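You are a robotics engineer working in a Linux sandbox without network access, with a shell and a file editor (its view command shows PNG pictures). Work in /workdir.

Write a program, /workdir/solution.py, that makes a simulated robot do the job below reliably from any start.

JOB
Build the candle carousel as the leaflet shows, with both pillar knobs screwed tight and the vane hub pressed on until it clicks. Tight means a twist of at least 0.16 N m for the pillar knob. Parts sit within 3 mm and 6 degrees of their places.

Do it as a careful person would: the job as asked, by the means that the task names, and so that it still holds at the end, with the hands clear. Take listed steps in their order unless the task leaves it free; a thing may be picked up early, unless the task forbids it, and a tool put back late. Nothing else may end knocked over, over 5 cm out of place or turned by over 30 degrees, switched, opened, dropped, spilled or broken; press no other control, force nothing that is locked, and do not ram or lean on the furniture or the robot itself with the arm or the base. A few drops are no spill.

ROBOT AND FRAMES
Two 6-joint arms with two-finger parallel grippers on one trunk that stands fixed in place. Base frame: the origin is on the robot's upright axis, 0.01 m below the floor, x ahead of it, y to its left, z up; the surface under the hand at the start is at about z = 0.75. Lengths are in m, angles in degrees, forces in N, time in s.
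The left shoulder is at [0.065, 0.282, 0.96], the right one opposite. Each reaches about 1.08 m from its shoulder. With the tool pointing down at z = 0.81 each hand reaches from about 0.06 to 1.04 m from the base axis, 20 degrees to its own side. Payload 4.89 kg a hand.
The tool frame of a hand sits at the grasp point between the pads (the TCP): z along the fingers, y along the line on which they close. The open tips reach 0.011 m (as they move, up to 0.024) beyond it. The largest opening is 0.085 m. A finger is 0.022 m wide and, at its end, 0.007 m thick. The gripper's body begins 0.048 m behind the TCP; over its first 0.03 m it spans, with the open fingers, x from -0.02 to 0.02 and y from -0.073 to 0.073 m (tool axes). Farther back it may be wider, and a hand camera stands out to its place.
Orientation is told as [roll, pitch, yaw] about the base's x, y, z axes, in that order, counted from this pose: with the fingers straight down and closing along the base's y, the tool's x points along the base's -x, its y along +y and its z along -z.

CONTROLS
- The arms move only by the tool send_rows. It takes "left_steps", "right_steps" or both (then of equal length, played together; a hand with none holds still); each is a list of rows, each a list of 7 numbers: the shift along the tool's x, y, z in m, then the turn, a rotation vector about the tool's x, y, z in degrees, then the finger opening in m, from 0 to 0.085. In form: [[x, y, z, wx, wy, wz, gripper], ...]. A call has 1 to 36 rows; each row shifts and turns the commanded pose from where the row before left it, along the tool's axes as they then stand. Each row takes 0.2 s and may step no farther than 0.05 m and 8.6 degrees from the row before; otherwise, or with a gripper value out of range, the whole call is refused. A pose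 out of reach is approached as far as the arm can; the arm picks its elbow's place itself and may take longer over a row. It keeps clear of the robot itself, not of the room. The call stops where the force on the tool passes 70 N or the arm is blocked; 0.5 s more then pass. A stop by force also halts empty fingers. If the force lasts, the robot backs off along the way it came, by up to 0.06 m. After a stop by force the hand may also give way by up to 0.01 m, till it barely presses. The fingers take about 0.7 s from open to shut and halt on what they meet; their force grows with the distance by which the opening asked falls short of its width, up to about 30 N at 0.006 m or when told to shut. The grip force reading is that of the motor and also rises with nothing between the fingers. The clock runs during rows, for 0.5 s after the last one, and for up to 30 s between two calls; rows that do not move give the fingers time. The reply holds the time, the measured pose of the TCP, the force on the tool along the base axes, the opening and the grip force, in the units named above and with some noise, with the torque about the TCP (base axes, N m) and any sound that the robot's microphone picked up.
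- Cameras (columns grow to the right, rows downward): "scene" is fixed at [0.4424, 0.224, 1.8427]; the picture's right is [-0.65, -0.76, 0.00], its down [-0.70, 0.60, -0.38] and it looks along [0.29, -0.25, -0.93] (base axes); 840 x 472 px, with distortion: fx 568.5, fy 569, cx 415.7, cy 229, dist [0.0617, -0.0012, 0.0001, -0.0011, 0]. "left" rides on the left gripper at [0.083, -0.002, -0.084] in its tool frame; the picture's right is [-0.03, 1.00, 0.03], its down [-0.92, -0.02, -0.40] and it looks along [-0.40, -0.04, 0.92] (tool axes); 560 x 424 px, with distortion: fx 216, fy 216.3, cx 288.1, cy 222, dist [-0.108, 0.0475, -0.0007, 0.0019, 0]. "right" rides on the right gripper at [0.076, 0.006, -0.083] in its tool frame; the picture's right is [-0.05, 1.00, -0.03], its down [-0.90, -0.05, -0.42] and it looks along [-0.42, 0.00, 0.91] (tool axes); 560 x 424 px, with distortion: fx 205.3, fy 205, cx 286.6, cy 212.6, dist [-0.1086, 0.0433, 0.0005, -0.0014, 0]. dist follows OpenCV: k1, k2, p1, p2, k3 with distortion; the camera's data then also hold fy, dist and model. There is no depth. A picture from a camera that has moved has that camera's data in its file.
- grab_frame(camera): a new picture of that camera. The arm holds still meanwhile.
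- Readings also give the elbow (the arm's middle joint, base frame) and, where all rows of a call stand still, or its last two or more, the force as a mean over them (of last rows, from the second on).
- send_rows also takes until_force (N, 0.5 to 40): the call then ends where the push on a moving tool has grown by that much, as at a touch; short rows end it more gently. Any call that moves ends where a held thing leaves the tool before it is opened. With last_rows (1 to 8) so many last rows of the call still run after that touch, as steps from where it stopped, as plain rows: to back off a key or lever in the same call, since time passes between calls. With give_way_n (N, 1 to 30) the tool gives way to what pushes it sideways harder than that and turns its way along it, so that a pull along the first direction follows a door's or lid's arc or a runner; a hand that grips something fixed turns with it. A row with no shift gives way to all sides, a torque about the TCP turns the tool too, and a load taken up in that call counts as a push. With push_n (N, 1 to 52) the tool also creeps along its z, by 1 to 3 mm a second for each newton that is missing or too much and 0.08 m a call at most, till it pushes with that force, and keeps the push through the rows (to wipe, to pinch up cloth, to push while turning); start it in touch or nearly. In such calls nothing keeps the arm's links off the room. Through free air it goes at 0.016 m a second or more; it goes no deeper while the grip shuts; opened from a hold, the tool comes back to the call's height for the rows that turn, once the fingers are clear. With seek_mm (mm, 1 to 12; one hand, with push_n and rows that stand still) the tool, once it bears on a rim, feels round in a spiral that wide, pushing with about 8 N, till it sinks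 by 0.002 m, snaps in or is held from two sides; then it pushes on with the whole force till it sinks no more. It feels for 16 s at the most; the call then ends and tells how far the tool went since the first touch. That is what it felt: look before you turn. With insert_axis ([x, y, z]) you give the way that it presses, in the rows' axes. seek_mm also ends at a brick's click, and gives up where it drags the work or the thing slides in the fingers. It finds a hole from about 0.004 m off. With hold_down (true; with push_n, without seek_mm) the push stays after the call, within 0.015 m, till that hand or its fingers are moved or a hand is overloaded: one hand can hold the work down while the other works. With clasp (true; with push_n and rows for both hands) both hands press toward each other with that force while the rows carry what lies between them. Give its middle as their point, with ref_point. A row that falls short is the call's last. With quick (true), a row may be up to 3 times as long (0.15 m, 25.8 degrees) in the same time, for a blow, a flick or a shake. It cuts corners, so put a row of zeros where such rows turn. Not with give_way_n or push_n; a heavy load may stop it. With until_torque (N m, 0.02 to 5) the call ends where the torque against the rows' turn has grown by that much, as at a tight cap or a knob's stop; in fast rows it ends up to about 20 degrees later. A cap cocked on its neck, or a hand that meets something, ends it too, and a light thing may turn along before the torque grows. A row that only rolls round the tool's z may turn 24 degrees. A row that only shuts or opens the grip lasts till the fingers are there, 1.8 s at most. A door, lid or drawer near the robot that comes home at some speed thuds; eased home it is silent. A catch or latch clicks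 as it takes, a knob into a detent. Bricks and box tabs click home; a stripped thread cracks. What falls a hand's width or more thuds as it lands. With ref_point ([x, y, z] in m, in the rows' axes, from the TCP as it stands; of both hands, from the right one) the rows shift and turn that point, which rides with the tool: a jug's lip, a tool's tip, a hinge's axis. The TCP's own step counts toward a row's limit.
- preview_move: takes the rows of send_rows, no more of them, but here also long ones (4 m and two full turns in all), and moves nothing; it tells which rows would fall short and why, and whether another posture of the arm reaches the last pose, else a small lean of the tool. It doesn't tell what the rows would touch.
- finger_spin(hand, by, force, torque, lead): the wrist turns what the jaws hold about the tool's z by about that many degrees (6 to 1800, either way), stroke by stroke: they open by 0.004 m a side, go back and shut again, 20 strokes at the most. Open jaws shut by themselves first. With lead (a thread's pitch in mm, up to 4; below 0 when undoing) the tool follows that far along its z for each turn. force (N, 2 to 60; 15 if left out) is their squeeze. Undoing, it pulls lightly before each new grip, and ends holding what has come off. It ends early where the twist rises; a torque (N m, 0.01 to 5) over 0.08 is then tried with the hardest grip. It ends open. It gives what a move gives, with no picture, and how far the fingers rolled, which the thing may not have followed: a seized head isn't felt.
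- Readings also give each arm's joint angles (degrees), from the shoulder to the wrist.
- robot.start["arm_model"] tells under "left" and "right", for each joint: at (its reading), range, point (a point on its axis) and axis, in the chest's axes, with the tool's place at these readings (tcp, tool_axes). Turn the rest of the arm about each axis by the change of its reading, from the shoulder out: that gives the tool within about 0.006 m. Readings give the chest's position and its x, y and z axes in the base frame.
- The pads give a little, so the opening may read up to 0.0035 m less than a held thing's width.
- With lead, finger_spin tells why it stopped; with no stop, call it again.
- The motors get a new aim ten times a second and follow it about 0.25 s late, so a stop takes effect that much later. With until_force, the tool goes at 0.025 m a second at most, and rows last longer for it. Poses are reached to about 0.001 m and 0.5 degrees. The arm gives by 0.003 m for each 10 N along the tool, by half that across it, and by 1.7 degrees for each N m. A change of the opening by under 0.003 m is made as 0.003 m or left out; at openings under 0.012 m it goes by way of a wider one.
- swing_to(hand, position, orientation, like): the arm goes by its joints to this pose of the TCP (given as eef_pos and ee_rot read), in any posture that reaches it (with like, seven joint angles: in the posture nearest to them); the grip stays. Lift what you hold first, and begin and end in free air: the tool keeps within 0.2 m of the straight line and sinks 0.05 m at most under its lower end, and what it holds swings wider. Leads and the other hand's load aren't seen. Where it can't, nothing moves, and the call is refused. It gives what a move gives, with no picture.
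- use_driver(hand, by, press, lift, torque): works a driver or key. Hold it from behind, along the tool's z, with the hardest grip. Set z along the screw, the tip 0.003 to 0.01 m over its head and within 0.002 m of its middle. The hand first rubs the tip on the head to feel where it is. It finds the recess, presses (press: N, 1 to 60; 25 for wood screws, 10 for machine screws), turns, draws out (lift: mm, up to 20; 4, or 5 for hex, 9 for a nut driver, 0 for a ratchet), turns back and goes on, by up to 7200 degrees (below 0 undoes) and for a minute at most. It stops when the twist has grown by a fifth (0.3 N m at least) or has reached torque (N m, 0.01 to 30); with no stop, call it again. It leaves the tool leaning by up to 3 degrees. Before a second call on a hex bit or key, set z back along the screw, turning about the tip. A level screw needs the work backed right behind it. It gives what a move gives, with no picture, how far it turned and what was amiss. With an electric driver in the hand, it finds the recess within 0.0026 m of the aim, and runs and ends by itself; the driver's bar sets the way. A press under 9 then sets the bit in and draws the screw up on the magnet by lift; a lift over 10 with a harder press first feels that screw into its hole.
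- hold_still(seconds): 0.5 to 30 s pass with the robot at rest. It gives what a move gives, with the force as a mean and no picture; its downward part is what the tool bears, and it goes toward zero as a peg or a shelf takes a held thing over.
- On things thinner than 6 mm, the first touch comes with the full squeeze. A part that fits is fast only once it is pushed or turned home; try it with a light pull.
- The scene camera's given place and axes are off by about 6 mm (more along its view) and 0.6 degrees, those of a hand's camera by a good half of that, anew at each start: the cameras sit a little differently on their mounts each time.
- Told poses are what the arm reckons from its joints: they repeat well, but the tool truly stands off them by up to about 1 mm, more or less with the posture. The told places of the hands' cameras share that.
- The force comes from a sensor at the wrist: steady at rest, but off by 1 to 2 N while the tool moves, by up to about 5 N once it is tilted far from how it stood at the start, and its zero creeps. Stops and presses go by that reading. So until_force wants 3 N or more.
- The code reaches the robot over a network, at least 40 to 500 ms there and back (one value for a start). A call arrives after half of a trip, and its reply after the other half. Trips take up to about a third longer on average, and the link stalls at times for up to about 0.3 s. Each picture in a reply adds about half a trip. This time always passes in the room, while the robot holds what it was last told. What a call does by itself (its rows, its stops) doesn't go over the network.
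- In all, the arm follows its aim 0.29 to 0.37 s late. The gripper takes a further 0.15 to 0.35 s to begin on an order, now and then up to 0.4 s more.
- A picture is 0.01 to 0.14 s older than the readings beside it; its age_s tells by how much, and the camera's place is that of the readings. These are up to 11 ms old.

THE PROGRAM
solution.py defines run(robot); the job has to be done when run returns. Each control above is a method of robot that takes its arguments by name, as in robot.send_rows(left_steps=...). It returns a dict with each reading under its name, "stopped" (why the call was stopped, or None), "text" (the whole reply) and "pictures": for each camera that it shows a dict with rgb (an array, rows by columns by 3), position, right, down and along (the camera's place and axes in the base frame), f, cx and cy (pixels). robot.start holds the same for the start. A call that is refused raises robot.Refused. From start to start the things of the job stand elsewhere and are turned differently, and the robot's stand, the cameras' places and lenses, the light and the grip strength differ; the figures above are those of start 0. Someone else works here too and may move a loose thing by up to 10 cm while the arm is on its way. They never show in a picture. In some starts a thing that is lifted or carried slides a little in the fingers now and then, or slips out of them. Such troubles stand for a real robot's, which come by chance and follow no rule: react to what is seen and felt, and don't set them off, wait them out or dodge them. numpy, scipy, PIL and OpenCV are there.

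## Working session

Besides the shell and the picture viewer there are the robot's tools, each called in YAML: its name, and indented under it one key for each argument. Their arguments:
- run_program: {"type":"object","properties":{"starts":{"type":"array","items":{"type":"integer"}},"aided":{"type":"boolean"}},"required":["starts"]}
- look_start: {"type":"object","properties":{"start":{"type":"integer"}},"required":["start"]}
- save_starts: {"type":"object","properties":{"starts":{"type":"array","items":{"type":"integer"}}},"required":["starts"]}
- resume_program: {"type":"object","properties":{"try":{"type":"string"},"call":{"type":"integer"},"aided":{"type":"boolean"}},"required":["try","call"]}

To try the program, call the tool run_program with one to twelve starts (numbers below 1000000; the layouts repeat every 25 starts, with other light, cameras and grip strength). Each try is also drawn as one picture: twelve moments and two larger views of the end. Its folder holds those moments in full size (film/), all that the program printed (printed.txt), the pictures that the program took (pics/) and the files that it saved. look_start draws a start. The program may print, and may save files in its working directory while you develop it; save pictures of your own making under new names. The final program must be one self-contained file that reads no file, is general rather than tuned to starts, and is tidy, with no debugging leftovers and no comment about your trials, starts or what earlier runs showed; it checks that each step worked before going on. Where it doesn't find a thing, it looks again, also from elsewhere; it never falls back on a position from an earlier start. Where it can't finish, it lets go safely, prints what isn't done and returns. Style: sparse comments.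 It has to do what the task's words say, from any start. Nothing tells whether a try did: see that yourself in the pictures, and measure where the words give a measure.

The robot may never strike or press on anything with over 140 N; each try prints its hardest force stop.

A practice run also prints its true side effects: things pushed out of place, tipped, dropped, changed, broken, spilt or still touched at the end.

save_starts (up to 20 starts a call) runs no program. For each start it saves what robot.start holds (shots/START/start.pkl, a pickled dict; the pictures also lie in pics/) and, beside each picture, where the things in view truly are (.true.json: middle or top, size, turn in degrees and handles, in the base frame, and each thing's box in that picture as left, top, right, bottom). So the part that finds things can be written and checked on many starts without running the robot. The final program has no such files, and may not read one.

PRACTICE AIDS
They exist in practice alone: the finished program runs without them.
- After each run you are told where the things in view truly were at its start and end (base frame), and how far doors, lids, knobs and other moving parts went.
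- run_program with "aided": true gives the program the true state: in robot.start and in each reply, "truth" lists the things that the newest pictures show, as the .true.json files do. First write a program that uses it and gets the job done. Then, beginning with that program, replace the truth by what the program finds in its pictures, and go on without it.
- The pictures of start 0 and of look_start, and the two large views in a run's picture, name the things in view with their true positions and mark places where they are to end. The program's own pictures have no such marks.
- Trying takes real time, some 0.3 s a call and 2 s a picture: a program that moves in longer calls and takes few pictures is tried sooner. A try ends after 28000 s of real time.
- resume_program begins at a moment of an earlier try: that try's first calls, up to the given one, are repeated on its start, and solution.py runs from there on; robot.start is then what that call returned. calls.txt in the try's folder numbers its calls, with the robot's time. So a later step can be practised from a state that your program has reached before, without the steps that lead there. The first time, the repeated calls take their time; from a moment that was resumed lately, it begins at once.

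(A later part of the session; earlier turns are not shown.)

```bash
cd /workdir && cat src/04* src/05*
```

```text
# ------------------------------------------------------------------ vision

class Thing:
    """A part. Its pose rides with its parent: the hand or the part that bears it."""

    def __init__(self, kind, pose):
        self.kind, self.shape = kind, SHAPES[kind]
        self.parent, self.local = None, pose
        self.rating, self.lost, self.alarms, self.strayed = 0.0, False, 0, np.zeros(3)
        self.sunk = {"turntable": 30, "pillar": 32, "base": 5, "rack": 2}.get(kind, 18) * MM

    @property
    def pose(self):
        return self.parent.pose @ self.local if self.parent else self.local

    @pose.setter
    def pose(self, pose):
        self.local = inverse(self.parent.pose) @ pose if self.parent else pose

    def attach(self, parent):
        pose = self.pose
        self.parent = parent
        self.pose = pose

    def rides(self, other):
        return isinstance(self.parent, Thing) and (self.parent is other or self.parent.rides(other))

    @property
    def place(self):
        return self.pose[:3, 3]

    @property
    def middle(self):
        return apply(self.pose, self.shape.middle)


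class View:
    """A picture with its camera. `mount.fix` corrects the camera's told pose."""

    MIX = np.float32([[0.30, 0.55, 0.15], [0.9, -0.9, 0.0], [0.3, 0.3, -0.6]])

    def __init__(self, picture, mount, blockers=(), balls=np.zeros((0, 4))):
        self.rgb, self.mount, self.blockers, self.balls = picture["rgb"], mount, list(blockers), balls
        self.told = frame(picture["position"])
        self.told[:3, :3] = np.column_stack([picture[k] for k in ("right", "down", "along")])
        self.focal = np.array([picture["f"], picture.get("fy", picture["f"])])
        self.centre = np.array([picture["cx"], picture["cy"]])
        self.dist = np.array(picture.get("dist", np.zeros(5)), float)
        self.size = np.array(self.rgb.shape[1::-1])
        self.image = cv2.GaussianBlur(np.float32(self.rgb) @ self.MIX.T, (0, 0), 0.5)

    @property
    def pose(self):
        return self.told @ self.mount.fix

    @property
    def eye(self):
        return self.pose[:3, 3]

    def project(self, points):
        q = apply(inverse(self.pose), points)
        depth = np.maximum(q[..., 2], 1e-3)
        x, y = q[..., 0] / depth, q[..., 1] / depth
        k1, k2, p1, p2, k3 = self.dist
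        rr = np.minimum(x * x + y * y, 5.0)
        scale = 1 + rr * (k1 + rr * (k2 + rr * k3))
        return np.stack([x * scale + 2 * p1 * x * y + p2 * (rr + 2 * x * x),
                         y * scale + 2 * p2 * x * y + p1 * (rr + 2 * y * y)], -1) * self.focal + self.centre

    def rays(self, pixels):
        flat = (np.reshape(pixels, (-1, 1, 2)) - self.centre) / self.focal
        flat = cv2.undistortPointsIter(flat, np.eye(3), self.dist, None, None, (3, 30, 1e-7))[:, 0]
        return unit(np.column_stack([flat, np.ones(len(flat))]) @ self.pose[:3, :3].T)

    def at_height(self, pixels, z):
        rays = self.rays(pixels)
        return self.eye + rays * ((z - self.eye[2]) / np.minimum(rays[:, 2:], -1e-3))

    def contains(self, pixels, border=6):
        return ((pixels > border) & (pixels < self.size - border)).all(-1)

    def unblocked(self, points, others=()):
        solids = self.blockers + [(t.shape, t.pose) for t in others]
        return self.contains(self.project(points)) & in_sight(self.eye, points, solids, self.balls)

    def open_field(self):
        grid = np.stack(np.meshgrid(*(np.arange(3.5, n, 8) for n in self.size)), -1)
        free = self.unblocked(self.eye + 0.3 * self.rays(grid)).reshape(grid.shape[:2])
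        return cv2.resize(cv2.erode(np.float32(free), None), tuple(self.size))

    def colours(self, pixels=None):
        """How much these pixels, or all, look like wood, white, red, green and brown."""
        rgb = cv2.blur(self.rgb, (3, 3)) if pixels is None else sample(self.rgb, pixels[None])
        r, g, b = cv2.split((np.float32(rgb) + 2) / np.float32(self.mount.white))
        table = np.float32(self.mount.table / self.mount.white)
        red, yellow = np.log(r / g), np.log(g / b)
        light = ramp(g, table[1] + 0.08, table[1] + 0.20)
        return cv2.merge([
            light * np.maximum(ramp(red + yellow, 0.16, 0.28), 0.8 * np.float32(rgb[..., 0] > 248))
            * ramp(red, 0.40, 0.30),
            light * ramp(red + yellow, 0.30, 0.18),
            ramp(red, 0.55, 0.78) * ramp(r, 0.2, 0.3),
            ramp(red, -0.1, -0.3) * ramp(yellow, 0.0, 0.18),
            ramp(red, 0.22, 0.32) * ramp(red, 0.78, 0.62) * ramp(yellow, 0.1, 0.22) * ramp(r / table[0], 1.0, 1.4)])


def in_sight(eye, points, solids, balls):
    rays, to = unit(points - eye), balls[:, :3] - eye
    along = np.clip(rays @ to.T, 0, norm(points - eye, axis=-1, keepdims=True))
    free = ((to * to).sum(1) - 2 * along * (rays @ to.T) + along ** 2 > balls[:, 3] ** 2).all(-1)
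    for shape, pose in solids:
        to = apply(pose, shape.middle) - eye
        near = free & (to @ to - (rays @ to) ** 2 < (shape.radius + 3 * MM) ** 2)
        if near.any():
            back = inverse(pose)
            free[near] = ~shape.hides(apply(back, eye), apply(back, points[near]), 1.2 * MM)
    return free


def ramp(values, zero, one):
    return np.minimum(np.maximum((values - float(zero)) / float(one - zero), 0), 1)


def sample(image, pixels):
    return cv2.remap(image, np.float32(pixels), None, cv2.INTER_LINEAR, borderMode=cv2.BORDER_REPLICATE)


class Outline:
    """The edge points of a thing that one view should show, and the edges found near them."""

    def __init__(self, thing, view, others):
        self.thing, self.view = thing, view
        eye = apply(inverse(thing.pose), view.eye)
        chosen = thing.shape.outline(eye, 1.5 * norm(eye - thing.shape.middle) / view.focal[0])
        others = [t for t in others if t is not thing]
        chosen = chosen[view.unblocked(apply(thing.pose, thing.shape.points[chosen]), others)]
        self.points, self.tangents = thing.shape.points[chosen], thing.shape.tangents[chosen]

    def pixels(self):
        return self.view.project(apply(self.thing.pose, self.points))

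    def search(self, reach):
        pixels = self.pixels()
        along = unit(self.view.project(apply(self.thing.pose, self.points + 0.1 * MM * self.tangents)) - pixels)
        self.normals = along[:, ::-1] * (1, -1)
        steps = np.arange(-reach - 1, reach + 1.01, 0.5)
        line = pixels[:, None] + steps[:, None] * self.normals[:, None]
        colours = sum(sample(self.view.image, line + side * along[:, None]) for side in (-0.7, 0.7)) / 2
        slope = norm(colours[:, 2:] - colours[:, :-2], axis=2)
        before, here, after, steps = slope[:, :-2], slope[:, 1:-1], slope[:, 2:], steps[2:-2]
        peaks = np.where((here >= before) & (here > after), here, 0)
        best = np.arange(len(pixels)), (peaks * np.exp(-(steps / reach) ** 2)).argmax(1)
        bend = np.minimum(before[best] - 2 * here[best] + after[best], -1e-6)
        offset = steps[best[1]] + np.clip(0.25 * (before[best] - after[best]) / bend, -0.25, 0.25)
        self.found = pixels + offset[:, None] * self.normals
        self.strength = np.clip((peaks[best] - 2.0) / 8.0, 0, 1)
        self.contrast = (colours[:, 3:-1, 0] - colours[:, 1:-3, 0])[best] / 60

    def misses(self):
        return ((self.pixels() - self.found) * self.normals).sum(1)


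def solve(pairs, update, sigmas, others=(), reaches=(6, 4, 3, 2, 2), focus=None):
    """Fits the numbers that `update` applies, near zero by `sigmas`, to the edges of (thing, view) pairs."""
    sigmas = np.asarray(sigmas, float)
    x = np.zeros(len(sigmas))
    update(x)
    for reach in reaches:
        outlines = [o for o in (Outline(t, v, others) for t, v in pairs) if len(o.points) > 3]
        if not outlines:
            break
        for outline in outlines:
            outline.search(reach)

        def misses(at):
            update(at * sigmas)
            return np.concatenate([o.misses() for o in outlines])

        miss = misses(x)
        slopes = np.column_stack([(misses(x + 0.01 * e) - miss) / 0.01 for e in np.eye(len(x))])
        strength = np.concatenate([o.strength for o in outlines])
        if focus is not None:
            points = np.vstack([apply(o.thing.pose, o.points) for o in outlines])
            strength = strength * 2 / (1 + (cdist(points, focus).min(1) / 0.05) ** 2)
        # Bright things look larger than they are, by an amount of each camera's own.
        glare = [np.concatenate([0.4 * o.contrast * (o.view.mount is mount) for o in outlines])
                 for mount in {o.view.mount for o in outlines}]
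        slopes, known = np.column_stack([slopes, *glare]), np.pad(x, (0, len(glare)))
        step = np.zeros(len(known))
        for scale in (1.0, 0.5, 0.3, 0.2, 0.2):
            weighted = slopes.T * (strength / (1 + ((miss + slopes @ step) / (scale * reach)) ** 2))
            step = -np.linalg.solve(weighted @ slopes + np.eye(len(known)), weighted @ miss + known)
        x += step[:len(x)]
        update(x * sigmas)
    return x * sigmas


def refine(thing, views, sigmas, others=(), axes=None, **options):
    """Moves a thing onto its edges: by three shifts along `axes` and three turns about them."""
    axes = frame(thing.middle) if axes is None else axes
    local = inverse(axes) @ thing.pose
    free = np.flatnonzero(sigmas)

    def update(x):
        change = np.zeros(6)
        change[free] = x
        thing.pose = axes @ frame(change[:3], change[3:]) @ local

    solve([(thing, v) for v in views], update, np.array(sigmas)[free], others, **options)
    return agreement(thing, views, others)


def agreement(thing, views, others=()):
    """The share of a thing's visible outline that lies on edges."""
    scores = []
    for view in views:
        outline = Outline(thing, view, others)
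        if len(outline.points) > 3:
            slack = 0.7 + 0.3 * MM * view.focal[0] / norm(view.eye - thing.middle)
            outline.search(2)
            scores += list(outline.strength * np.exp(-(outline.misses() / slack) ** 2))
    return sum(scores) / (len(scores) + 5)




# ----------------------------------------------------------------- finding

def balance(mount, views, height):
    """Learns how this camera shows white and the table."""
    pixels = np.vstack([v.rgb[::4, ::4].reshape(-1, 3) for v in views]).astype(float)
    pixels = pixels[pixels.max(1) < 250]
    mount.white = pixels[pixels.min(1) >= np.percentile(pixels.min(1), 97)].mean(0)
    spots = block(np.arange(0.68, 0.95, 0.01), np.arange(-0.35, 0.35, 0.01), [height])
    mount.table = np.median(np.vstack([
        sample(v.rgb, v.project(spots)[None])[0, v.unblocked(spots)] for v in views]), 0)


class Chart:
    """The colours that several views agree on, in level layers. Known things count for little."""

    CELL, LAYER = 3 * MM, 5 * MM

    def __init__(self, views, low, high, known=()):
        self.low = np.array(low[:2])
        self.size = np.ceil((np.array(high[:2]) - self.low) / self.CELL / 6).astype(int) * 6
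        self.layers, self.maps = {}, []
        for view in views:
            colours = list(cv2.split(view.colours()))
            for thing in known:
                for colour, corners in thing.shape.painted:
                    corners = apply(thing.pose, corners)
                    if colour <= BROWN and (unit(corners - view.eye) @ view.pose[:3, 2]).min() > 0.2:
                        outline = cv2.convexHull(view.project(corners).round().astype(np.int32))
                        cap = cv2.fillConvexPoly(np.ones_like(colours[0]), outline, 0.35)
                        cv2.polylines(cap, [outline], True, 0.35, 2)
                        for like in (WOOD, WHITE) if colour == WHITE else [colour]:
                            colours[like] = np.minimum(colours[like], cap)
            self.maps.append((view, [c * view.open_field for c in colours] + [view.open_field]))

    def layer(self, z, colour):
        key = round(z / self.LAYER), colour
        if key not in self.layers:
            xs, ys = (a + np.arange(2.5, n, 6) * self.CELL for a, n in zip(self.low, self.size))
            total = np.zeros((2, *self.size), np.float32)
            for view, images in self.maps:
                rows, columns = (np.flatnonzero(abs(a - b) < 0.5) for a, b in zip((xs, ys), view.eye))
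                if len(rows) and len(columns):
                    grid = np.dstack(np.meshgrid(xs[rows], ys[columns], key[0] * self.LAYER, indexing="ij"))
                    pixels, weights = (cv2.resize(np.float32(a), None, fx=6, fy=6)
                                       for a in (view.project(grid), norm(grid - view.eye, axis=2) ** -3))
                    window = total[:, 6 * rows[0]:6 * rows[-1] + 6, 6 * columns[0]:6 * columns[-1] + 6]
                    window[0] += sample(images[colour], pixels) * weights
                    window[1] += sample(images[-1], pixels) * weights
            self.layers[key] = total[0] / (total[1] + 6)
        return self.layers[key]

    def score(self, shape, pose):
        points = apply(pose, shape.skin[:40])
        cells = np.clip((points[:, :2] - self.low) / self.CELL, 0, self.size - 1).round().astype(int)
        return np.mean([self.layer(z, colour)[row, column]
                        for (row, column), z, colour in zip(cells, points[:, 2], shape.colours)])

    def proposals(self, shape, rest, period, count):
        """(score, pose) of the best places and turns for a shape that lies as in the pose `rest`."""
        skin = apply(rest, shape.skin)
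        random = np.random.default_rng(0)
        chosen = shape.lit(rest)
        chosen = chosen[skin[chosen, 2] < skin[:, 2].min() + 0.115]
        skin, colours = skin[chosen], shape.colours[chosen]
        sources = np.arange(1500) % len(skin)
        halo = skin[sources] + unit(random.normal(size=(1500, 3)) * (1, 1, 0)) * 10 * MM
        back = inverse(rest)
        outside = np.flatnonzero(~shape.hides(apply(back, Z * 50), apply(back, halo - Z * 0.3), 4 * MM))[:40]
        probes = [probe for k, j in enumerate(outside) for probe in (
            (skin[k % len(skin)], colours[k % len(skin)], 1), (halo[j], colours[sources[j]], -1))]
        anchor = norm(skin - skin.mean(0), axis=1).argmin()
        cells = np.argwhere(self.layer(skin[anchor, 2], colours[anchor]) > 0.25)
        turns = np.linspace(0, period, max(1, round(period * min(shape.radius, 0.1) / (8 * MM))), endpoint=False)
        which = np.tile(np.arange(len(turns)), len(cells))
        rows, columns = np.repeat(cells, len(turns), 0).T
        scores = np.zeros(len(which), np.float32)
        for k, (point, colour, sign) in enumerate(probes):
            step = complex(*(point - skin[anchor])[:2]) * np.exp(1j * turns) / self.CELL
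            scores += sign * self.layer(point[2], colour)[
                np.clip(rows + step.real.round().astype(int)[which], 0, self.size[0] - 1),
                np.clip(columns + step.imag.round().astype(int)[which], 0, self.size[1] - 1)]
            if k % 8 == 7 and len(scores) > 9000:
                keep = np.argpartition(-scores, len(scores) // 3)[:len(scores) // 3]
                rows, columns, which, scores = rows[keep], columns[keep], which[keep], scores[keep]
        found = []
        while len(found) < count and len(scores) and scores.max() > 0.1 * len(outside):
            best = scores.argmax()
            place = self.low + np.array([rows[best], columns[best]]) * self.CELL
            pose = frame((*place, 0), Z * turns[which[best]]) @ shifted(rest, skin[anchor] * (-1, -1, 0))
            found.append((scores[best] / len(outside), pose))
            close = np.hypot(rows - rows[best], columns - columns[best]) * self.CELL < 8 * MM + shape.radius / 4
            scores[close & (abs(wrap(turns - turns[which[best]])) < 30 * DEG)[which]] = 0
        return found


def best_views(thing, views, count):
    """The nearest views that show a thing, from differing sides."""
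    points = apply(thing.pose, thing.shape.skin[:16])
    worth = np.array([v.unblocked(points).mean() ** 2 / norm(v.eye - thing.middle) ** 2 for v in views])
    sides = unit(np.array([v.eye - thing.middle for v in views]))
    chosen = []
    while len(chosen) < count and worth.max() > 0:
        chosen.append(worth.argmax())
        worth *= np.minimum(1, norm(sides - sides[chosen[-1]], axis=1) / 0.6)
    return [views[k] for k in chosen]


def sweep(thing, views, changes, others=()):
    """Gives a thing that change of pose, in its own axes, with which its edges agree best."""
    poses, scores = [thing.pose @ change for change in changes], []
    for thing.pose in poses:
        scores.append(agreement(thing, views, others))
    thing.pose = poses[np.argmax(scores)]


def spins(period, step):
    return [frame(turn=Z * angle * DEG) for angle in np.arange(-period / 2, period / 2, step)]


def slides(reach):
    return [frame(Y * y * MM) for y in range(-reach, reach + 1, 3)]


def likeness(thing, views, others=()):
    """The share of a thing's visible skin that has its colour."""
    shape, pose, scores = thing.shape, thing.pose, []
    chosen = shape.lit(pose)[:120]
    points, normals = apply(pose, shape.skin[chosen]), shape.normals[chosen] @ pose[:3, :3].T
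    for view in views:
        seen = (normals * unit(view.eye - points)).sum(1) > 0.3
        seen &= view.unblocked(points, [t for t in others if t is not thing])
        if seen.any():
            scores += list(view.colours(view.project(points))[0, seen, shape.colours[chosen][seen]])
    return sum(scores) / (len(scores) + 1)


def rating(thing, views, others=()):
    return agreement(thing, views, others) * min(1, 0.3 + likeness(thing, views, others))


def resting(kind, roll=0, pitch=0):
    pose = frame(turn=Y * pitch * DEG) @ frame(turn=X * roll * DEG)
    return shifted(pose, -Z * apply(pose, SHAPES[kind].points)[:, 2].min())


def freedom(across=0, up=0, tilt=0, turn=0):
    return np.array([across * MM, across * MM, up * MM, tilt * DEG, tilt * DEG, turn * DEG])


KIT = {"base": 1, "leaflet": 1, "turntable": 1, "pillar": 2, "rack": 2, "stand": 1, "crossbar": 1,
       "tealight": 4, "hub": 1, "knob": 2, "tree": 2, "snowman": 1, "vane": 6}
PERIOD = {"leaflet": 360, "stand": 180, "rack": 180, "crossbar": 180, "vane": 360}
SWEEPS = {"base": spins(180, 2.5), "turntable": spins(120, 5), "hub": spins(60, 7.5),
          "leaflet": slides(120), "rack": slides(24), "stand": slides(24)}
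TOPS = {"base": 22 * MM, "stand": 12 * MM, "rack": 20 * MM}
LYING = {"vane": [resting("vane", -35.5, 8.5), resting("vane", -75, -5.5)], "turntable": [resting("turntable", 0, 30)]}
FALLEN = {"vane": [(roll, 0) for roll in range(0, 360, 30)], "tree": [(0, 87), (0, 105)],
          "snowman": [(0, 86), (0, 97)], "pillar": [(0, 90)], "turntable": [(0, 30), (0, 108)],
          "hub": [(0, 90), (0, 137)], "knob": [(0, 90), (0, 180)], "tealight": [(0, 90)], "crossbar": [(90, 0)]}
TALL = "turntable", "pillar"
SURE = {"vane": 0.62, "leaflet": 0.6}
COARSE = 8, 6, 4, 3, 2, 2
TABLE = (0.42, -0.9), (1.25, 0.85)


class Scene:
    """The table's height and the things on it."""

    def __init__(self, height=0.745, things=()):
        self.height, self.things = height, list(things)

    def all(self, kind):
        return [t for t in self.things if t.kind == kind]

    def ground(self, place):
        tops = [TOPS[t.kind] for t in self.things if t.kind in TOPS and t.shape.contains(
            apply(inverse(t.pose), [[*place[:2], self.height + TOPS[t.kind] - 2 * MM]]))[0]]
        return self.height + max(tops, default=0)

    def clashes(self, thing, others):
        points = apply(thing.pose, thing.shape.skin[:100] - 0.5 * MM * thing.shape.normals[:100])
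        return any(t.shape.contains(apply(inverse(t.pose), points), 4 * MM * (t.kind == thing.kind)).mean() > 0.25
                   for t in others if norm(t.middle - thing.middle) < t.shape.radius + thing.shape.radius)

    def guesses(self, kind, chart, count, fallen):
        rests = [resting(kind, *angles) for angles in FALLEN.get(kind, [])] if fallen else [np.eye(4)]
        on_top = kind not in TOPS and kind != "leaflet" and (fallen or kind != "vane")
        found = []
        if kind == "vane" and not fallen:
            rests = LYING[kind][:1]
            for rack, y, turn in itertools.product(self.all("rack"), (-72, 0, 72), range(0, 360, 90)):
                pose = rack.pose @ frame(np.array([-10, y, 20.5]) * MM, Z * turn * DEG) @ frame(turn=Y * 3 * DEG)
                found.append((chart.score(SHAPES[kind], pose) - 0.1, Thing(kind, pose)))
        for rest, rise in itertools.product(rests, (0, 12 * MM, 21 * MM) if on_top else [0]):
            period = 360 if fallen else PERIOD.get(kind, 0)
            rest = shifted(rest, Z * (self.height + rise))
            for score, pose in chart.proposals(SHAPES[kind], rest, period * DEG, count):
                thing = Thing(kind, pose)
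                borne = abs(self.ground(thing.middle) - self.height - rise) < 4 * MM
                if kind == "leaflet" and pose[0, 0] < 0.3:
                    continue
                if borne or not on_top or kind in ("vane", *TALL):
                    found.append((score, thing))
        return [thing for _, thing in sorted(found, key=lambda f: -f[0])]

    def judge(self, thing, views, fallen):
        """Fits a guess to the pictures and rates it."""
        views = best_views(thing, views, 4)
        tilt = 20 if fallen else 8 * (thing.kind == "vane")
        turn = 8 * (fallen or thing.kind in PERIOD)
        up = 6 if tilt or thing.kind in TALL else 0.3
        if thing.kind in SWEEPS:
            refine(thing, views, freedom(5, up, tilt, turn), self.things, reaches=(8, 5, 3))
            sweep(thing, views[:3], SWEEPS[thing.kind], self.things)
            turn = 8
        refine(thing, views, freedom(5, up, tilt, turn), self.things, reaches=COARSE)
        if thing.kind in TALL and not fallen:
            rise = TOPS["stand"] * (thing.place[2] > self.height + TOPS["stand"] / 2)
            thing.pose = shifted(thing.pose, Z * (self.height + rise - thing.place[2]))
            refine(thing, views, freedom(3, 0, 0, turn), self.things, reaches=(3, 2))
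        if thing.kind == "rack":
            sweep(thing, views, spins(360, 180))
        if thing.kind == "vane":
            sweep(thing, views, [np.eye(4), frame(Z * 11.8 * MM, X * math.pi)], self.things)
        thing.rating = rating(thing, views, self.things)
        return thing.rating

    def search(self, kind, count, views, region=TABLE, hints=()):
        """Up to `count` things of a kind that are not yet in the scene."""
        rated, found, sure = [], [], []
        for fallen in (False, True):
            chart = Chart(views, *region, self.things + sure)
            poses = [*hints] + [guess.pose for guess in self.guesses(kind, chart, count + 7, fallen)[:24]]
            poses += [shifted(pose, polar(7 * MM, k * math.pi / 2)) for pose in poses[:count + 2] for k in range(4)]
            for thing in (Thing(kind, pose) for pose in poses):
                if not self.clashes(thing, sure) and self.judge(thing, views, fallen) > 0.7 * SURE.get(kind, 0.48):
                    rated.append(thing)
                    found = []
                    for t in sorted(rated, key=lambda t: -t.rating):
                        if len(found) < count and not self.clashes(t, found + self.things):
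                            found.append(t)
                    sure = [t for t in found if t.rating > SURE.get(kind, 0.48)]
                    if len(sure) == count:
                        return sure
        return found

    def calibrate(self, views, reaches, doubt=0.01):
        """Fits the cameras' mounts, the table's height and the places of the level things together."""
        things = [t for t in self.things if t.kind in ("base", "tealight", "rack", "crossbar", "hub")
                  and lean(t.pose) < DEG]
        mounts = list(dict.fromkeys(v.mount for v in views))
        fixes, poses, height = [m.fix for m in mounts], [t.pose for t in things], self.height

        def update(x):
            self.height = height + x[12]
            for mount, fix, change in zip(mounts, fixes, x[:12].reshape(2, 6)):
                mount.fix = fix @ frame(change[:3], change[3:])
            for thing, pose, (dx, dy, turn) in zip(things, poses, x[13:].reshape(-1, 3)):
                thing.pose = shifted(pose @ frame(turn=Z * turn), (dx, dy, x[12]))

        pairs = [(t, v) for t in things for v in views if norm(v.eye - t.middle) < 0.5]
        solve(pairs, update, [*freedom(4, 6, 0.5, 0.5)] * 2 + [doubt] + [0.005, 0.005, 0.03] * len(things),
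              self.things, reaches)

    def survey(self, views):
        for mount in {v.mount for v in views}:
            balance(mount, [v for v in views if v.mount is mount], self.height)
        chart = Chart(views, *TABLE)
        self.things = []
        for kind in ("tealight", "rack", "crossbar"):
            for thing in self.guesses(kind, chart, KIT[kind], False):
                if not self.clashes(thing, self.things):
                    self.things.append(thing)
        self.calibrate(views, (9, 7, 5, 3, 2))
        self.things = []
        self.complete(views)
        self.calibrate(views, (2, 2))

    def complete(self, views):
        for kind, count in KIT.items():
            if len(self.all(kind)) < count:
                self.things += self.search(kind, count - len(self.all(kind)), views)
```

```bash
cd /workdir && cat dev/instr.py dev/lib.py dev/mk.sh dev/lg.sh dev/ed.py dev/tr.py dev/x2.py; ls runs | tail -20
```

```text
# ======== dev instrumentation
import os, pickle, time, glob, traceback, builtins
np.set_printoptions(precision=1, suppress=True, linewidth=200)
class Rec:
    def __init__(s, r): s.r, s.start, s.Refused, s.n, s.last, s.truth = r, r.start, r.Refused, 0, r.start, []
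    def __getattr__(s, name):
        def call(**k):
            s.n += 1; rep = getattr(s.r, name)(**k)
            if 'right_eef_pos' in rep: s.last = rep
            if name == 'grab_frame':
                s.truth = rep.get('truth') or []; rep['pictures'][k['camera']]['n'] = s.n; rep['pictures'][k['camera']]['truth'] = s.truth
            else:
                h = k.get('hand') or ('left' if 'left_steps' in k else 'right'); F = np.array(rep[h + '_wrist_force'])
                snd = [l for l in rep['text'].split('\n') if 'heard' in l]
                if rep['stopped'] or snd or norm(F) > 7 or name != 'send_rows':
                    log('   ', name[:4], h[0], {a: b for a, b in k.items() if 'steps' not in a}, 'F', F, 'g%.1f' % (rep[h + '_opening'] / MM), (rep['stopped'] or '')[:130], snd or '')
            return rep
        return call
def log(*a):
    with open('log.txt', 'a') as f: builtins.print('%d %.0fs' % (R_.n, R_.last['t']), *a, file=f)
def print(*a): log('##', *a); (builtins.print(*a) if not str(a[0]).startswith('Done') else 0)
def eul(p): return Rotation.from_matrix(p[:3, :3]).as_euler('xyz', degrees=True)
TN = {'base': 'carousel base', 'tree': 'fir tree', 'tealight': 'tealight', 'knob': 'knob', 'hub': 'hub'}
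def terr(t, truth):
    if isinstance(truth, dict): truth = truth.get('things', [])
    c = [x for x in truth if x['name'].endswith(TN.get(t.kind, t.kind))]
    mid = apply(t.pose, Z * .078) if t.kind == 'base' else t.middle
    if not c: return '-'
    x = min(c, key=lambda x: norm(mid - x['centre'])); return f"err{(mid - x['centre']) / MM} tilt {lean(t.pose) / DEG:.1f}/{x['tilt']}"
def overlay(v, things, others, focus, size=380):
    uv = v.project(apply(focus.pose, focus.shape.points)); lo, hi = np.maximum(uv.min(0) - 25, 0), np.minimum(uv.max(0) + 25, v.size)
    k = size / max((hi - lo).max(), 10); c = (lo + hi) / 2; M = np.array([[k, 0, size / 2 - k * c[0]], [0, k, size / 2 - k * c[1]]])
    im = cv2.warpAffine(v.rgb, M, (size, size), flags=cv2.INTER_CUBIC)[:, :, ::-1].copy()
    for t in things:
        o = Outline(t, v, others)
        if len(o.points) > 3:
            for p in o.pixels() @ M[:, :2].T + M[:, 2]: cv2.circle(im, (int(p[0] * 16), int(p[1] * 16)), 12, (255, 255, 0) if t is focus else (255, 0, 255), -1, cv2.LINE_AA, 4)
    cv2.putText(im, f'{v.raw["n"]} {v.mount.side} {focus.kind}', (2, 12), 0, .45, (0, 255, 0)); return im
def dump(B):
    T = B.scene.things; ref = lambda p: None if p is None else ('t', T.index(p)) if isinstance(p, Thing) else ('a', B.arms.index(p))
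    return dict(B={k: v for k, v in vars(B).items() if k not in ('robot', 'scene', 'arms', 'main', 'survey')}, main=ref(getattr(B, 'main', None)), z=B.scene.height,
        T=[dict(vars(t), shape=None, parent=ref(t.parent)) for t in T],
        A=[dict({k: v for k, v in vars(a).items() if k not in ('robot', 'hands')}, held=ref(a.held), grasp=vars(a.grasp) if getattr(a, 'grasp', None) else None) for a in B.arms])
def load(d, robot, cls=None):
    B = object.__new__(cls or Builder); vars(B).update(d['B']); B.robot = robot
    T = [object.__new__(Thing) for _ in d['T']]; B.arms = [object.__new__(Arm) for _ in d['A']]; B.scene = Scene(d['z'], T)
    ref = lambda r: r and (T if r[0] == 't' else B.arms)[r[1]]; B.main = ref(d['main'])
    for t, e in zip(T, d['T']): vars(t).update(vars(Thing(e['kind'], None))); vars(t).update(e, shape=SHAPES[e['kind']], parent=ref(e['parent']))
    for a, e in zip(B.arms, d['A']):
        g = None
        if e['grasp']: g = object.__new__(Grasp); vars(g).update(e['grasp'])
        vars(a).update(e, robot=robot, hands={}, held=ref(e['held']), grasp=g)
    return B
def wrap_(cls, name):
    def deco(f):
        old = getattr(cls, name); setattr(cls, name, lambda s, *a, **k: f(old, s, *a, **k))
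    return deco
def instrument():
    @wrap_(View, '__init__')
    def _(old, s, pic, *a): old(s, pic, *a); s.raw = pic
    @wrap_(Worker, 'look')
    def _(old, s, arm):
        v = old(s, arm); pickle.dump((dict(v.raw, rgb=cv2.imencode('.png', v.rgb)[1]), arm.side, dump(s)), open(f'v/{v.raw["n"]}.pkl', 'wb')); return v
    @wrap_(Worker, 'find_lost')
    def _(old, s):
        pickle.dump(dump(s), open(f'ck/{R_.n}.pkl', 'wb')); L = R_.last
        with open('ck/index.txt', 'a') as f: builtins.print(R_.n, L['t'], *L['right_eef_pos'], *L['left_eef_pos'], file=f)
        log('-- ck cpu%.0f' % time.process_time()); lost = [t for t in s.scene.things if t.lost]; old(s)
        for t in lost: log('found', t.kind, t.place / MM, eul(t.pose), terr(t, R_.truth))
    @wrap_(Worker, 'confirm')
    def _(old, s, t, views):
        p = t.place.copy(); r = old(s, t, views)
        log('  confirm', t.kind, r, '%.2f' % rating(t, views, s.scene.things), 'moved', (t.place - p) / MM, terr(t, R_.truth))
        cv2.imwrite(f'ov/{R_.n:04d}_c_{t.kind}.jpg', overlay(views[-1], [t], s.scene.things, t)); return r
    @wrap_(Worker, 'pick')
    def _(old, s, m):
        log('PICK', m.thing.kind, m.arm.side, m.thing.place / MM, 'tool', eul(m.thing.pose @ m.hold @ DOWN), 'cost %.1f' % m.cost, 'final' * m.grasp.final); old(s, m)
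        log('  opening %.1f of %.1f' % (m.arm.opening / MM, m.grasp.width / MM))
    @wrap_(Worker, 'set_down')
    def _(old, s, arm, g): log('SET', arm.held.kind, g[:3, 3] / MM); old(s, arm, g)
    @wrap_(Worker, 'feel_table')
    def _(old, s): h = old(s); log('table seen %.4f felt %.4f' % (s.scene.height, h)); return h
    @wrap_(Builder, 'turn_rotor')
    def _(old, s, r, a): log('TURN', r.kind, round(a / DEG)); old(s, r, a)
    @wrap_(Builder, 'mount')
    def _(old, s, arm, g): log('MOUNT', arm.held.kind, 'tool', eul(g @ inverse(arm.held.local) @ DOWN)); old(s, arm, g)
    @wrap_(Worker, 'release')
    def _(old, s, arm): log('  release at', (arm.held.place - Z * s.scene.height) / MM, 'F', arm.force); return old(s, arm)
    @wrap_(Builder, 'measure')
    def _(old, s, views, bearers, thing=None):
        parts = [*bearers] + [thing] * bool(thing); before = [p.local for p in parts]; r = old(s, views, bearers, thing)
        truth = [x for v in views for x in (v.raw['truth'].get('things', []) if isinstance(v.raw['truth'], dict) else v.raw['truth'])]
        log('  m%d' % len(views), ' | '.join(f'{p.kind} {sc:.2f} d{(p.local - b)[:3, 3] / MM} r{turn_of(p.local @ inverse(b)) / DEG} {terr(p, truth)}' for p, b, sc in zip(parts, before, r)))
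        cv2.imwrite(f'ov/{R_.n:04d}_m_{parts[-1].kind}.jpg', np.hstack([overlay(v, parts, s.scene.things, parts[-1]) for v in views])); return r
run_ = run
def run(robot):
    global R_, Builder
    R_ = Rec(robot); instrument()
    for d in ('ck', 'ov', 'v'): os.makedirs(d, exist_ok=True)
    S = robot.start
    if S['t'] > 1:
        key = np.array([S['t'] / 3000, *S['right_eef_pos'], *S['left_eef_pos']]); c = []
        for f in glob.glob('/workdir/runs/*/ck/index.txt'):
            for l in open(f):
                n, *x = map(float, l.split()); x[0] /= 3000; c.append((norm(key - x), f.replace('index.txt', '%d.pkl' % n), int(n)))
        e, f, R_.n = min(c); log('resume', f, e); B = load(pickle.load(open(f, 'rb')), R_); B.survey = lambda: None
        cls = Builder; cls.__new__ = lambda *a: B; cls.__init__ = lambda *a: None
    try: run_(R_)
    except Exception: log(traceback.format_exc()); builtins.print(traceback.format_exc().split('\n')[-2])
    import resource; log('END cpu%.0f mem%.0f' % (time.process_time(), resource.getrusage(0).ru_maxrss / 1e3))
import os; os.environ['OPENBLAS_NUM_THREADS']='1'
import glob,pickle,sys,time,json
for f in sorted(glob.glob('/workdir/src/*.py')): exec(compile(open(f).read(),f,'exec'))
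np.set_printoptions(precision=4,suppress=True,linewidth=200)
hand_shape=lambda g,l:Hand(g,l).shape
class Mnt:
    def __init__(s,fix=None): s.fix=np.eye(4) if fix is None else fix
def pview(f,mounts):
    c=pickle.load(open(f,'rb')); T=frame(c['tool'][0]); T[:3,:3]=c['tool'][1]
    v=View(c,mounts[c['hand']]); v.blockers=[(hand_shape(c['g'],inverse(T)@v.told),T)]; v.name=f.split('/')[-1]; v.hand=c['hand']; v.tool=T; return v
def asdict(v):
    P=v.pose; return dict(rgb=v.rgb,position=P[:3,3],right=P[:3,0],down=P[:3,1],along=P[:3,2],f=v.focal[0],fy=v.focal[1],cx=v.centre[0],cy=v.centre[1],dist=v.dist)
def overlay(v,things,others=(),size=420,pad=12,found=False,box=None):
    uv=np.vstack([v.project(apply(t.pose,t.shape.points)) for t in things]); lo,hi=np.maximum(uv.min(0)-pad,0),np.minimum(uv.max(0)+pad,v.size)
    if box is not None: lo,hi=np.array(box[:2]),np.array(box[2:])
    k=size/max((hi-lo).max(),10); c=(lo+hi)/2; M=np.array([[k,0,size/2-k*c[0]],[0,k,size/2-k*c[1]]])
    im=cv2.warpAffine(v.rgb,M,(size,size),flags=cv2.INTER_CUBIC)[:,:,::-1].copy()
    for t in things:
        o=Outline(t,v,others)
        if len(o.points)<4: continue
        for p in o.pixels()@M[:,:2].T+M[:,2]: cv2.circle(im,(int(p[0]*16),int(p[1]*16)),10,(255,255,0),-1,cv2.LINE_AA,4)
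    cv2.putText(im,getattr(v,'name',''),(2,12),0,.4,(0,255,0)); return im
def grid(ims,cols,out='/workdir/tmp/a.png'):
    ims=list(ims)
    while len(ims)%cols: ims.append(ims[0]*0)
    cv2.imwrite(out,np.vstack([np.hstack(ims[i:i+cols]) for i in range(0,len(ims),cols)]))
from ortho import truth
import re
NAMES={'carousel base':'base','fir tree':'tree','cream tealight':'tealight'}
def survey(n):
    M={h:Mnt() for h in('right','left')}; V=[]
    for i,c in enumerate(pickle.load(open(f'/workdir/data/s{n}.pkl','rb'))):
        v=View(c,M[c['hand']]); v.blockers=[(hand_shape(c['g'],inverse(c['tool'])@v.told),c['tool'])]; v.name=f'{n}:{i}'; v.tool=c['tool']; V.append(v)
    return M,V
SV=sorted(int(re.findall(r'\d+',f)[-1]) for f in glob.glob('/workdir/data/s*.pkl'))
def eul(p): return Rotation.from_matrix(p[:3,:3]).as_euler('xyz',degrees=True).round(1)
def world(n):
    M,V=survey(n); w=pickle.load(open(f'/workdir/data/w{n}.pkl','rb')); S=Scene(); S.height=w['z']; S.things=[Thing(k,p) for k,p in w['things']]
    for h in M: M[h].fix=w['fix'][h]; balance(M[h],[v for v in V if v.mount is M[h]],S.height)
    return M,V,S
_s=open('/workdir/dev/instr.py').read(); exec(_s[_s.index('TN = '):_s.index('def overlay')]); exec(_s[_s.index('def dump'):_s.index('def wrap_')])
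exec(_s[_s.index('def overlay'):_s.index('def dump')].replace('def overlay','def ovl'))
def saved(run,*ns,cls=None):
    raw=[pickle.load(open(f'/workdir/runs/{run}/v/{n}.pkl','rb')) for n in ns]; B=load(raw[-1][2],None,cls); V=[]
    for pic,side,_ in raw:
        pic['rgb']=cv2.imdecode(pic['rgb'],1); a=B.arms[side=='left']; a.picture=lambda:pic; v=B.look(a); v.raw=pic; V.append(v); del a.picture
    return B,V
def ck(run,n,cls=None): return load(pickle.load(open(f'/workdir/runs/{run}/ck/{n}.pkl','rb')),None,cls)
def show(a,p): return f'{(p[:3,3]*1e3).round()} {eul(p@DOWN).round()} q{(a.joints(p,False)/DEG).round()}'
#!/bin/sh
cd /workdir; cat src/*.py dev/instr.py > solution.py; python3 -c "import ast;ast.parse(open('solution.py').read())"
#!/bin/sh
# lg.sh run from to
awk -v a=${2:-0} -v b=${3:-99999} '$1+0>=a && $1+0<=b || $1+0==0' /workdir/runs/$1/log.txt | grep -v -e '-- ck' | sed -E "s/ +/ /g; s/\[ /[/g; s/ \]/]/g; s/stopped in row ([0-9]+) \([a-z]+ hand\): the force on the tool changed.*/STOP\1/; s/'until_force': /uf/; s/\{'push_n[^}]*\}/SEEK/; s/\{'hand[^}]*\}//; s/; the commanded pose.*//; s/, 'give_way_n': / gw/; s/-0\.( |\])/0\1/g; s/([0-9])\.( |\])/\1\2/g; s/tilt 0.0\/0//g; s/err\[[^]]*[0-9]{2}[^]]*\]( tilt [0-9.\/]*)?//g; s/([ [-])0\./\1./g; s/^([0-9]+) [0-9]+s/\1/; s/r\[0 0 (-?\.[0-4]|0)\]//g; s/ +/ /g"
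def sub(p,*pairs):
    import glob; p=glob.glob('/workdir/'+p+'*')[0]; s=open(p).read()
    for x in pairs:
        if len(x)==3:
            assert s.count(x[0])==1,(p,x[0],s.count(x[0])); a=s.index(x[0]); b=s.index(x[1],a+1) if x[1] else len(s); s=s[:a]+x[2]+s[b:]
        else:
            assert s.count(x[0])==1,(p,x[0],s.count(x[0])); s=s.replace(*x)
    open(p,'w').write(s)
import sys,pickle,glob
r,name=sys.argv[1:3]; last=None
for n in sorted(int(f.split('/')[-1][:-4]) for f in glob.glob(f'/workdir/runs/{r}/v/*.pkl')):
    if len(sys.argv)>3 and not int(sys.argv[3])<=n<=int(sys.argv[4]): continue
    T=pickle.load(open(f'/workdir/runs/{r}/v/{n}.pkl','rb'))[0]['truth']; T=T.get('things',[]) if isinstance(T,dict) else T
    s=[{k:v for k,v in t.items() if k in('centre','tilt','foot_top_z','size')} for t in T if t['name'].endswith(name)]
    if s and s!=last: print(n,*[list(x.values()) for x in s]); last=s

def _b(s):
    r, l = s.arms; r.grip = .052
    def tell():
        T = s.robot.r.grab_frame(camera='scene')['truth']; T = T.get('things', []) if isinstance(T, dict) else T
        print(r.pose[:3, 3] * 1e3, [(t['name'][-5:], t['centre'], t['tilt']) for t in T if t['name'] == 'turntable' or t['centre'][1] < -.7])
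    tell(); a, b, c = tool_pose((.901, -.384, .952), 9 * DEG), tool_pose((.773, -.734, .949), -30 * DEG), tool_pose((.773, -.734, .829), -30 * DEG)
    s.go(r, [a])
    for p in r.glide(a, b)[3:]: s.go(r, [p]); tell(); print(r.force, r.opening); s.look(r)
Builder.build = _b; Builder.withdraw = lambda s: 0
025_start117
025_start119
025_start121
025_start122
027_start102
027_start114
028_start114
029_start114
030_start101
030_start103
030_start107
030_start110
030_start114
030_start116
031_start110
032_start110
033_start110
034_start107
035_start107
036_start107
```

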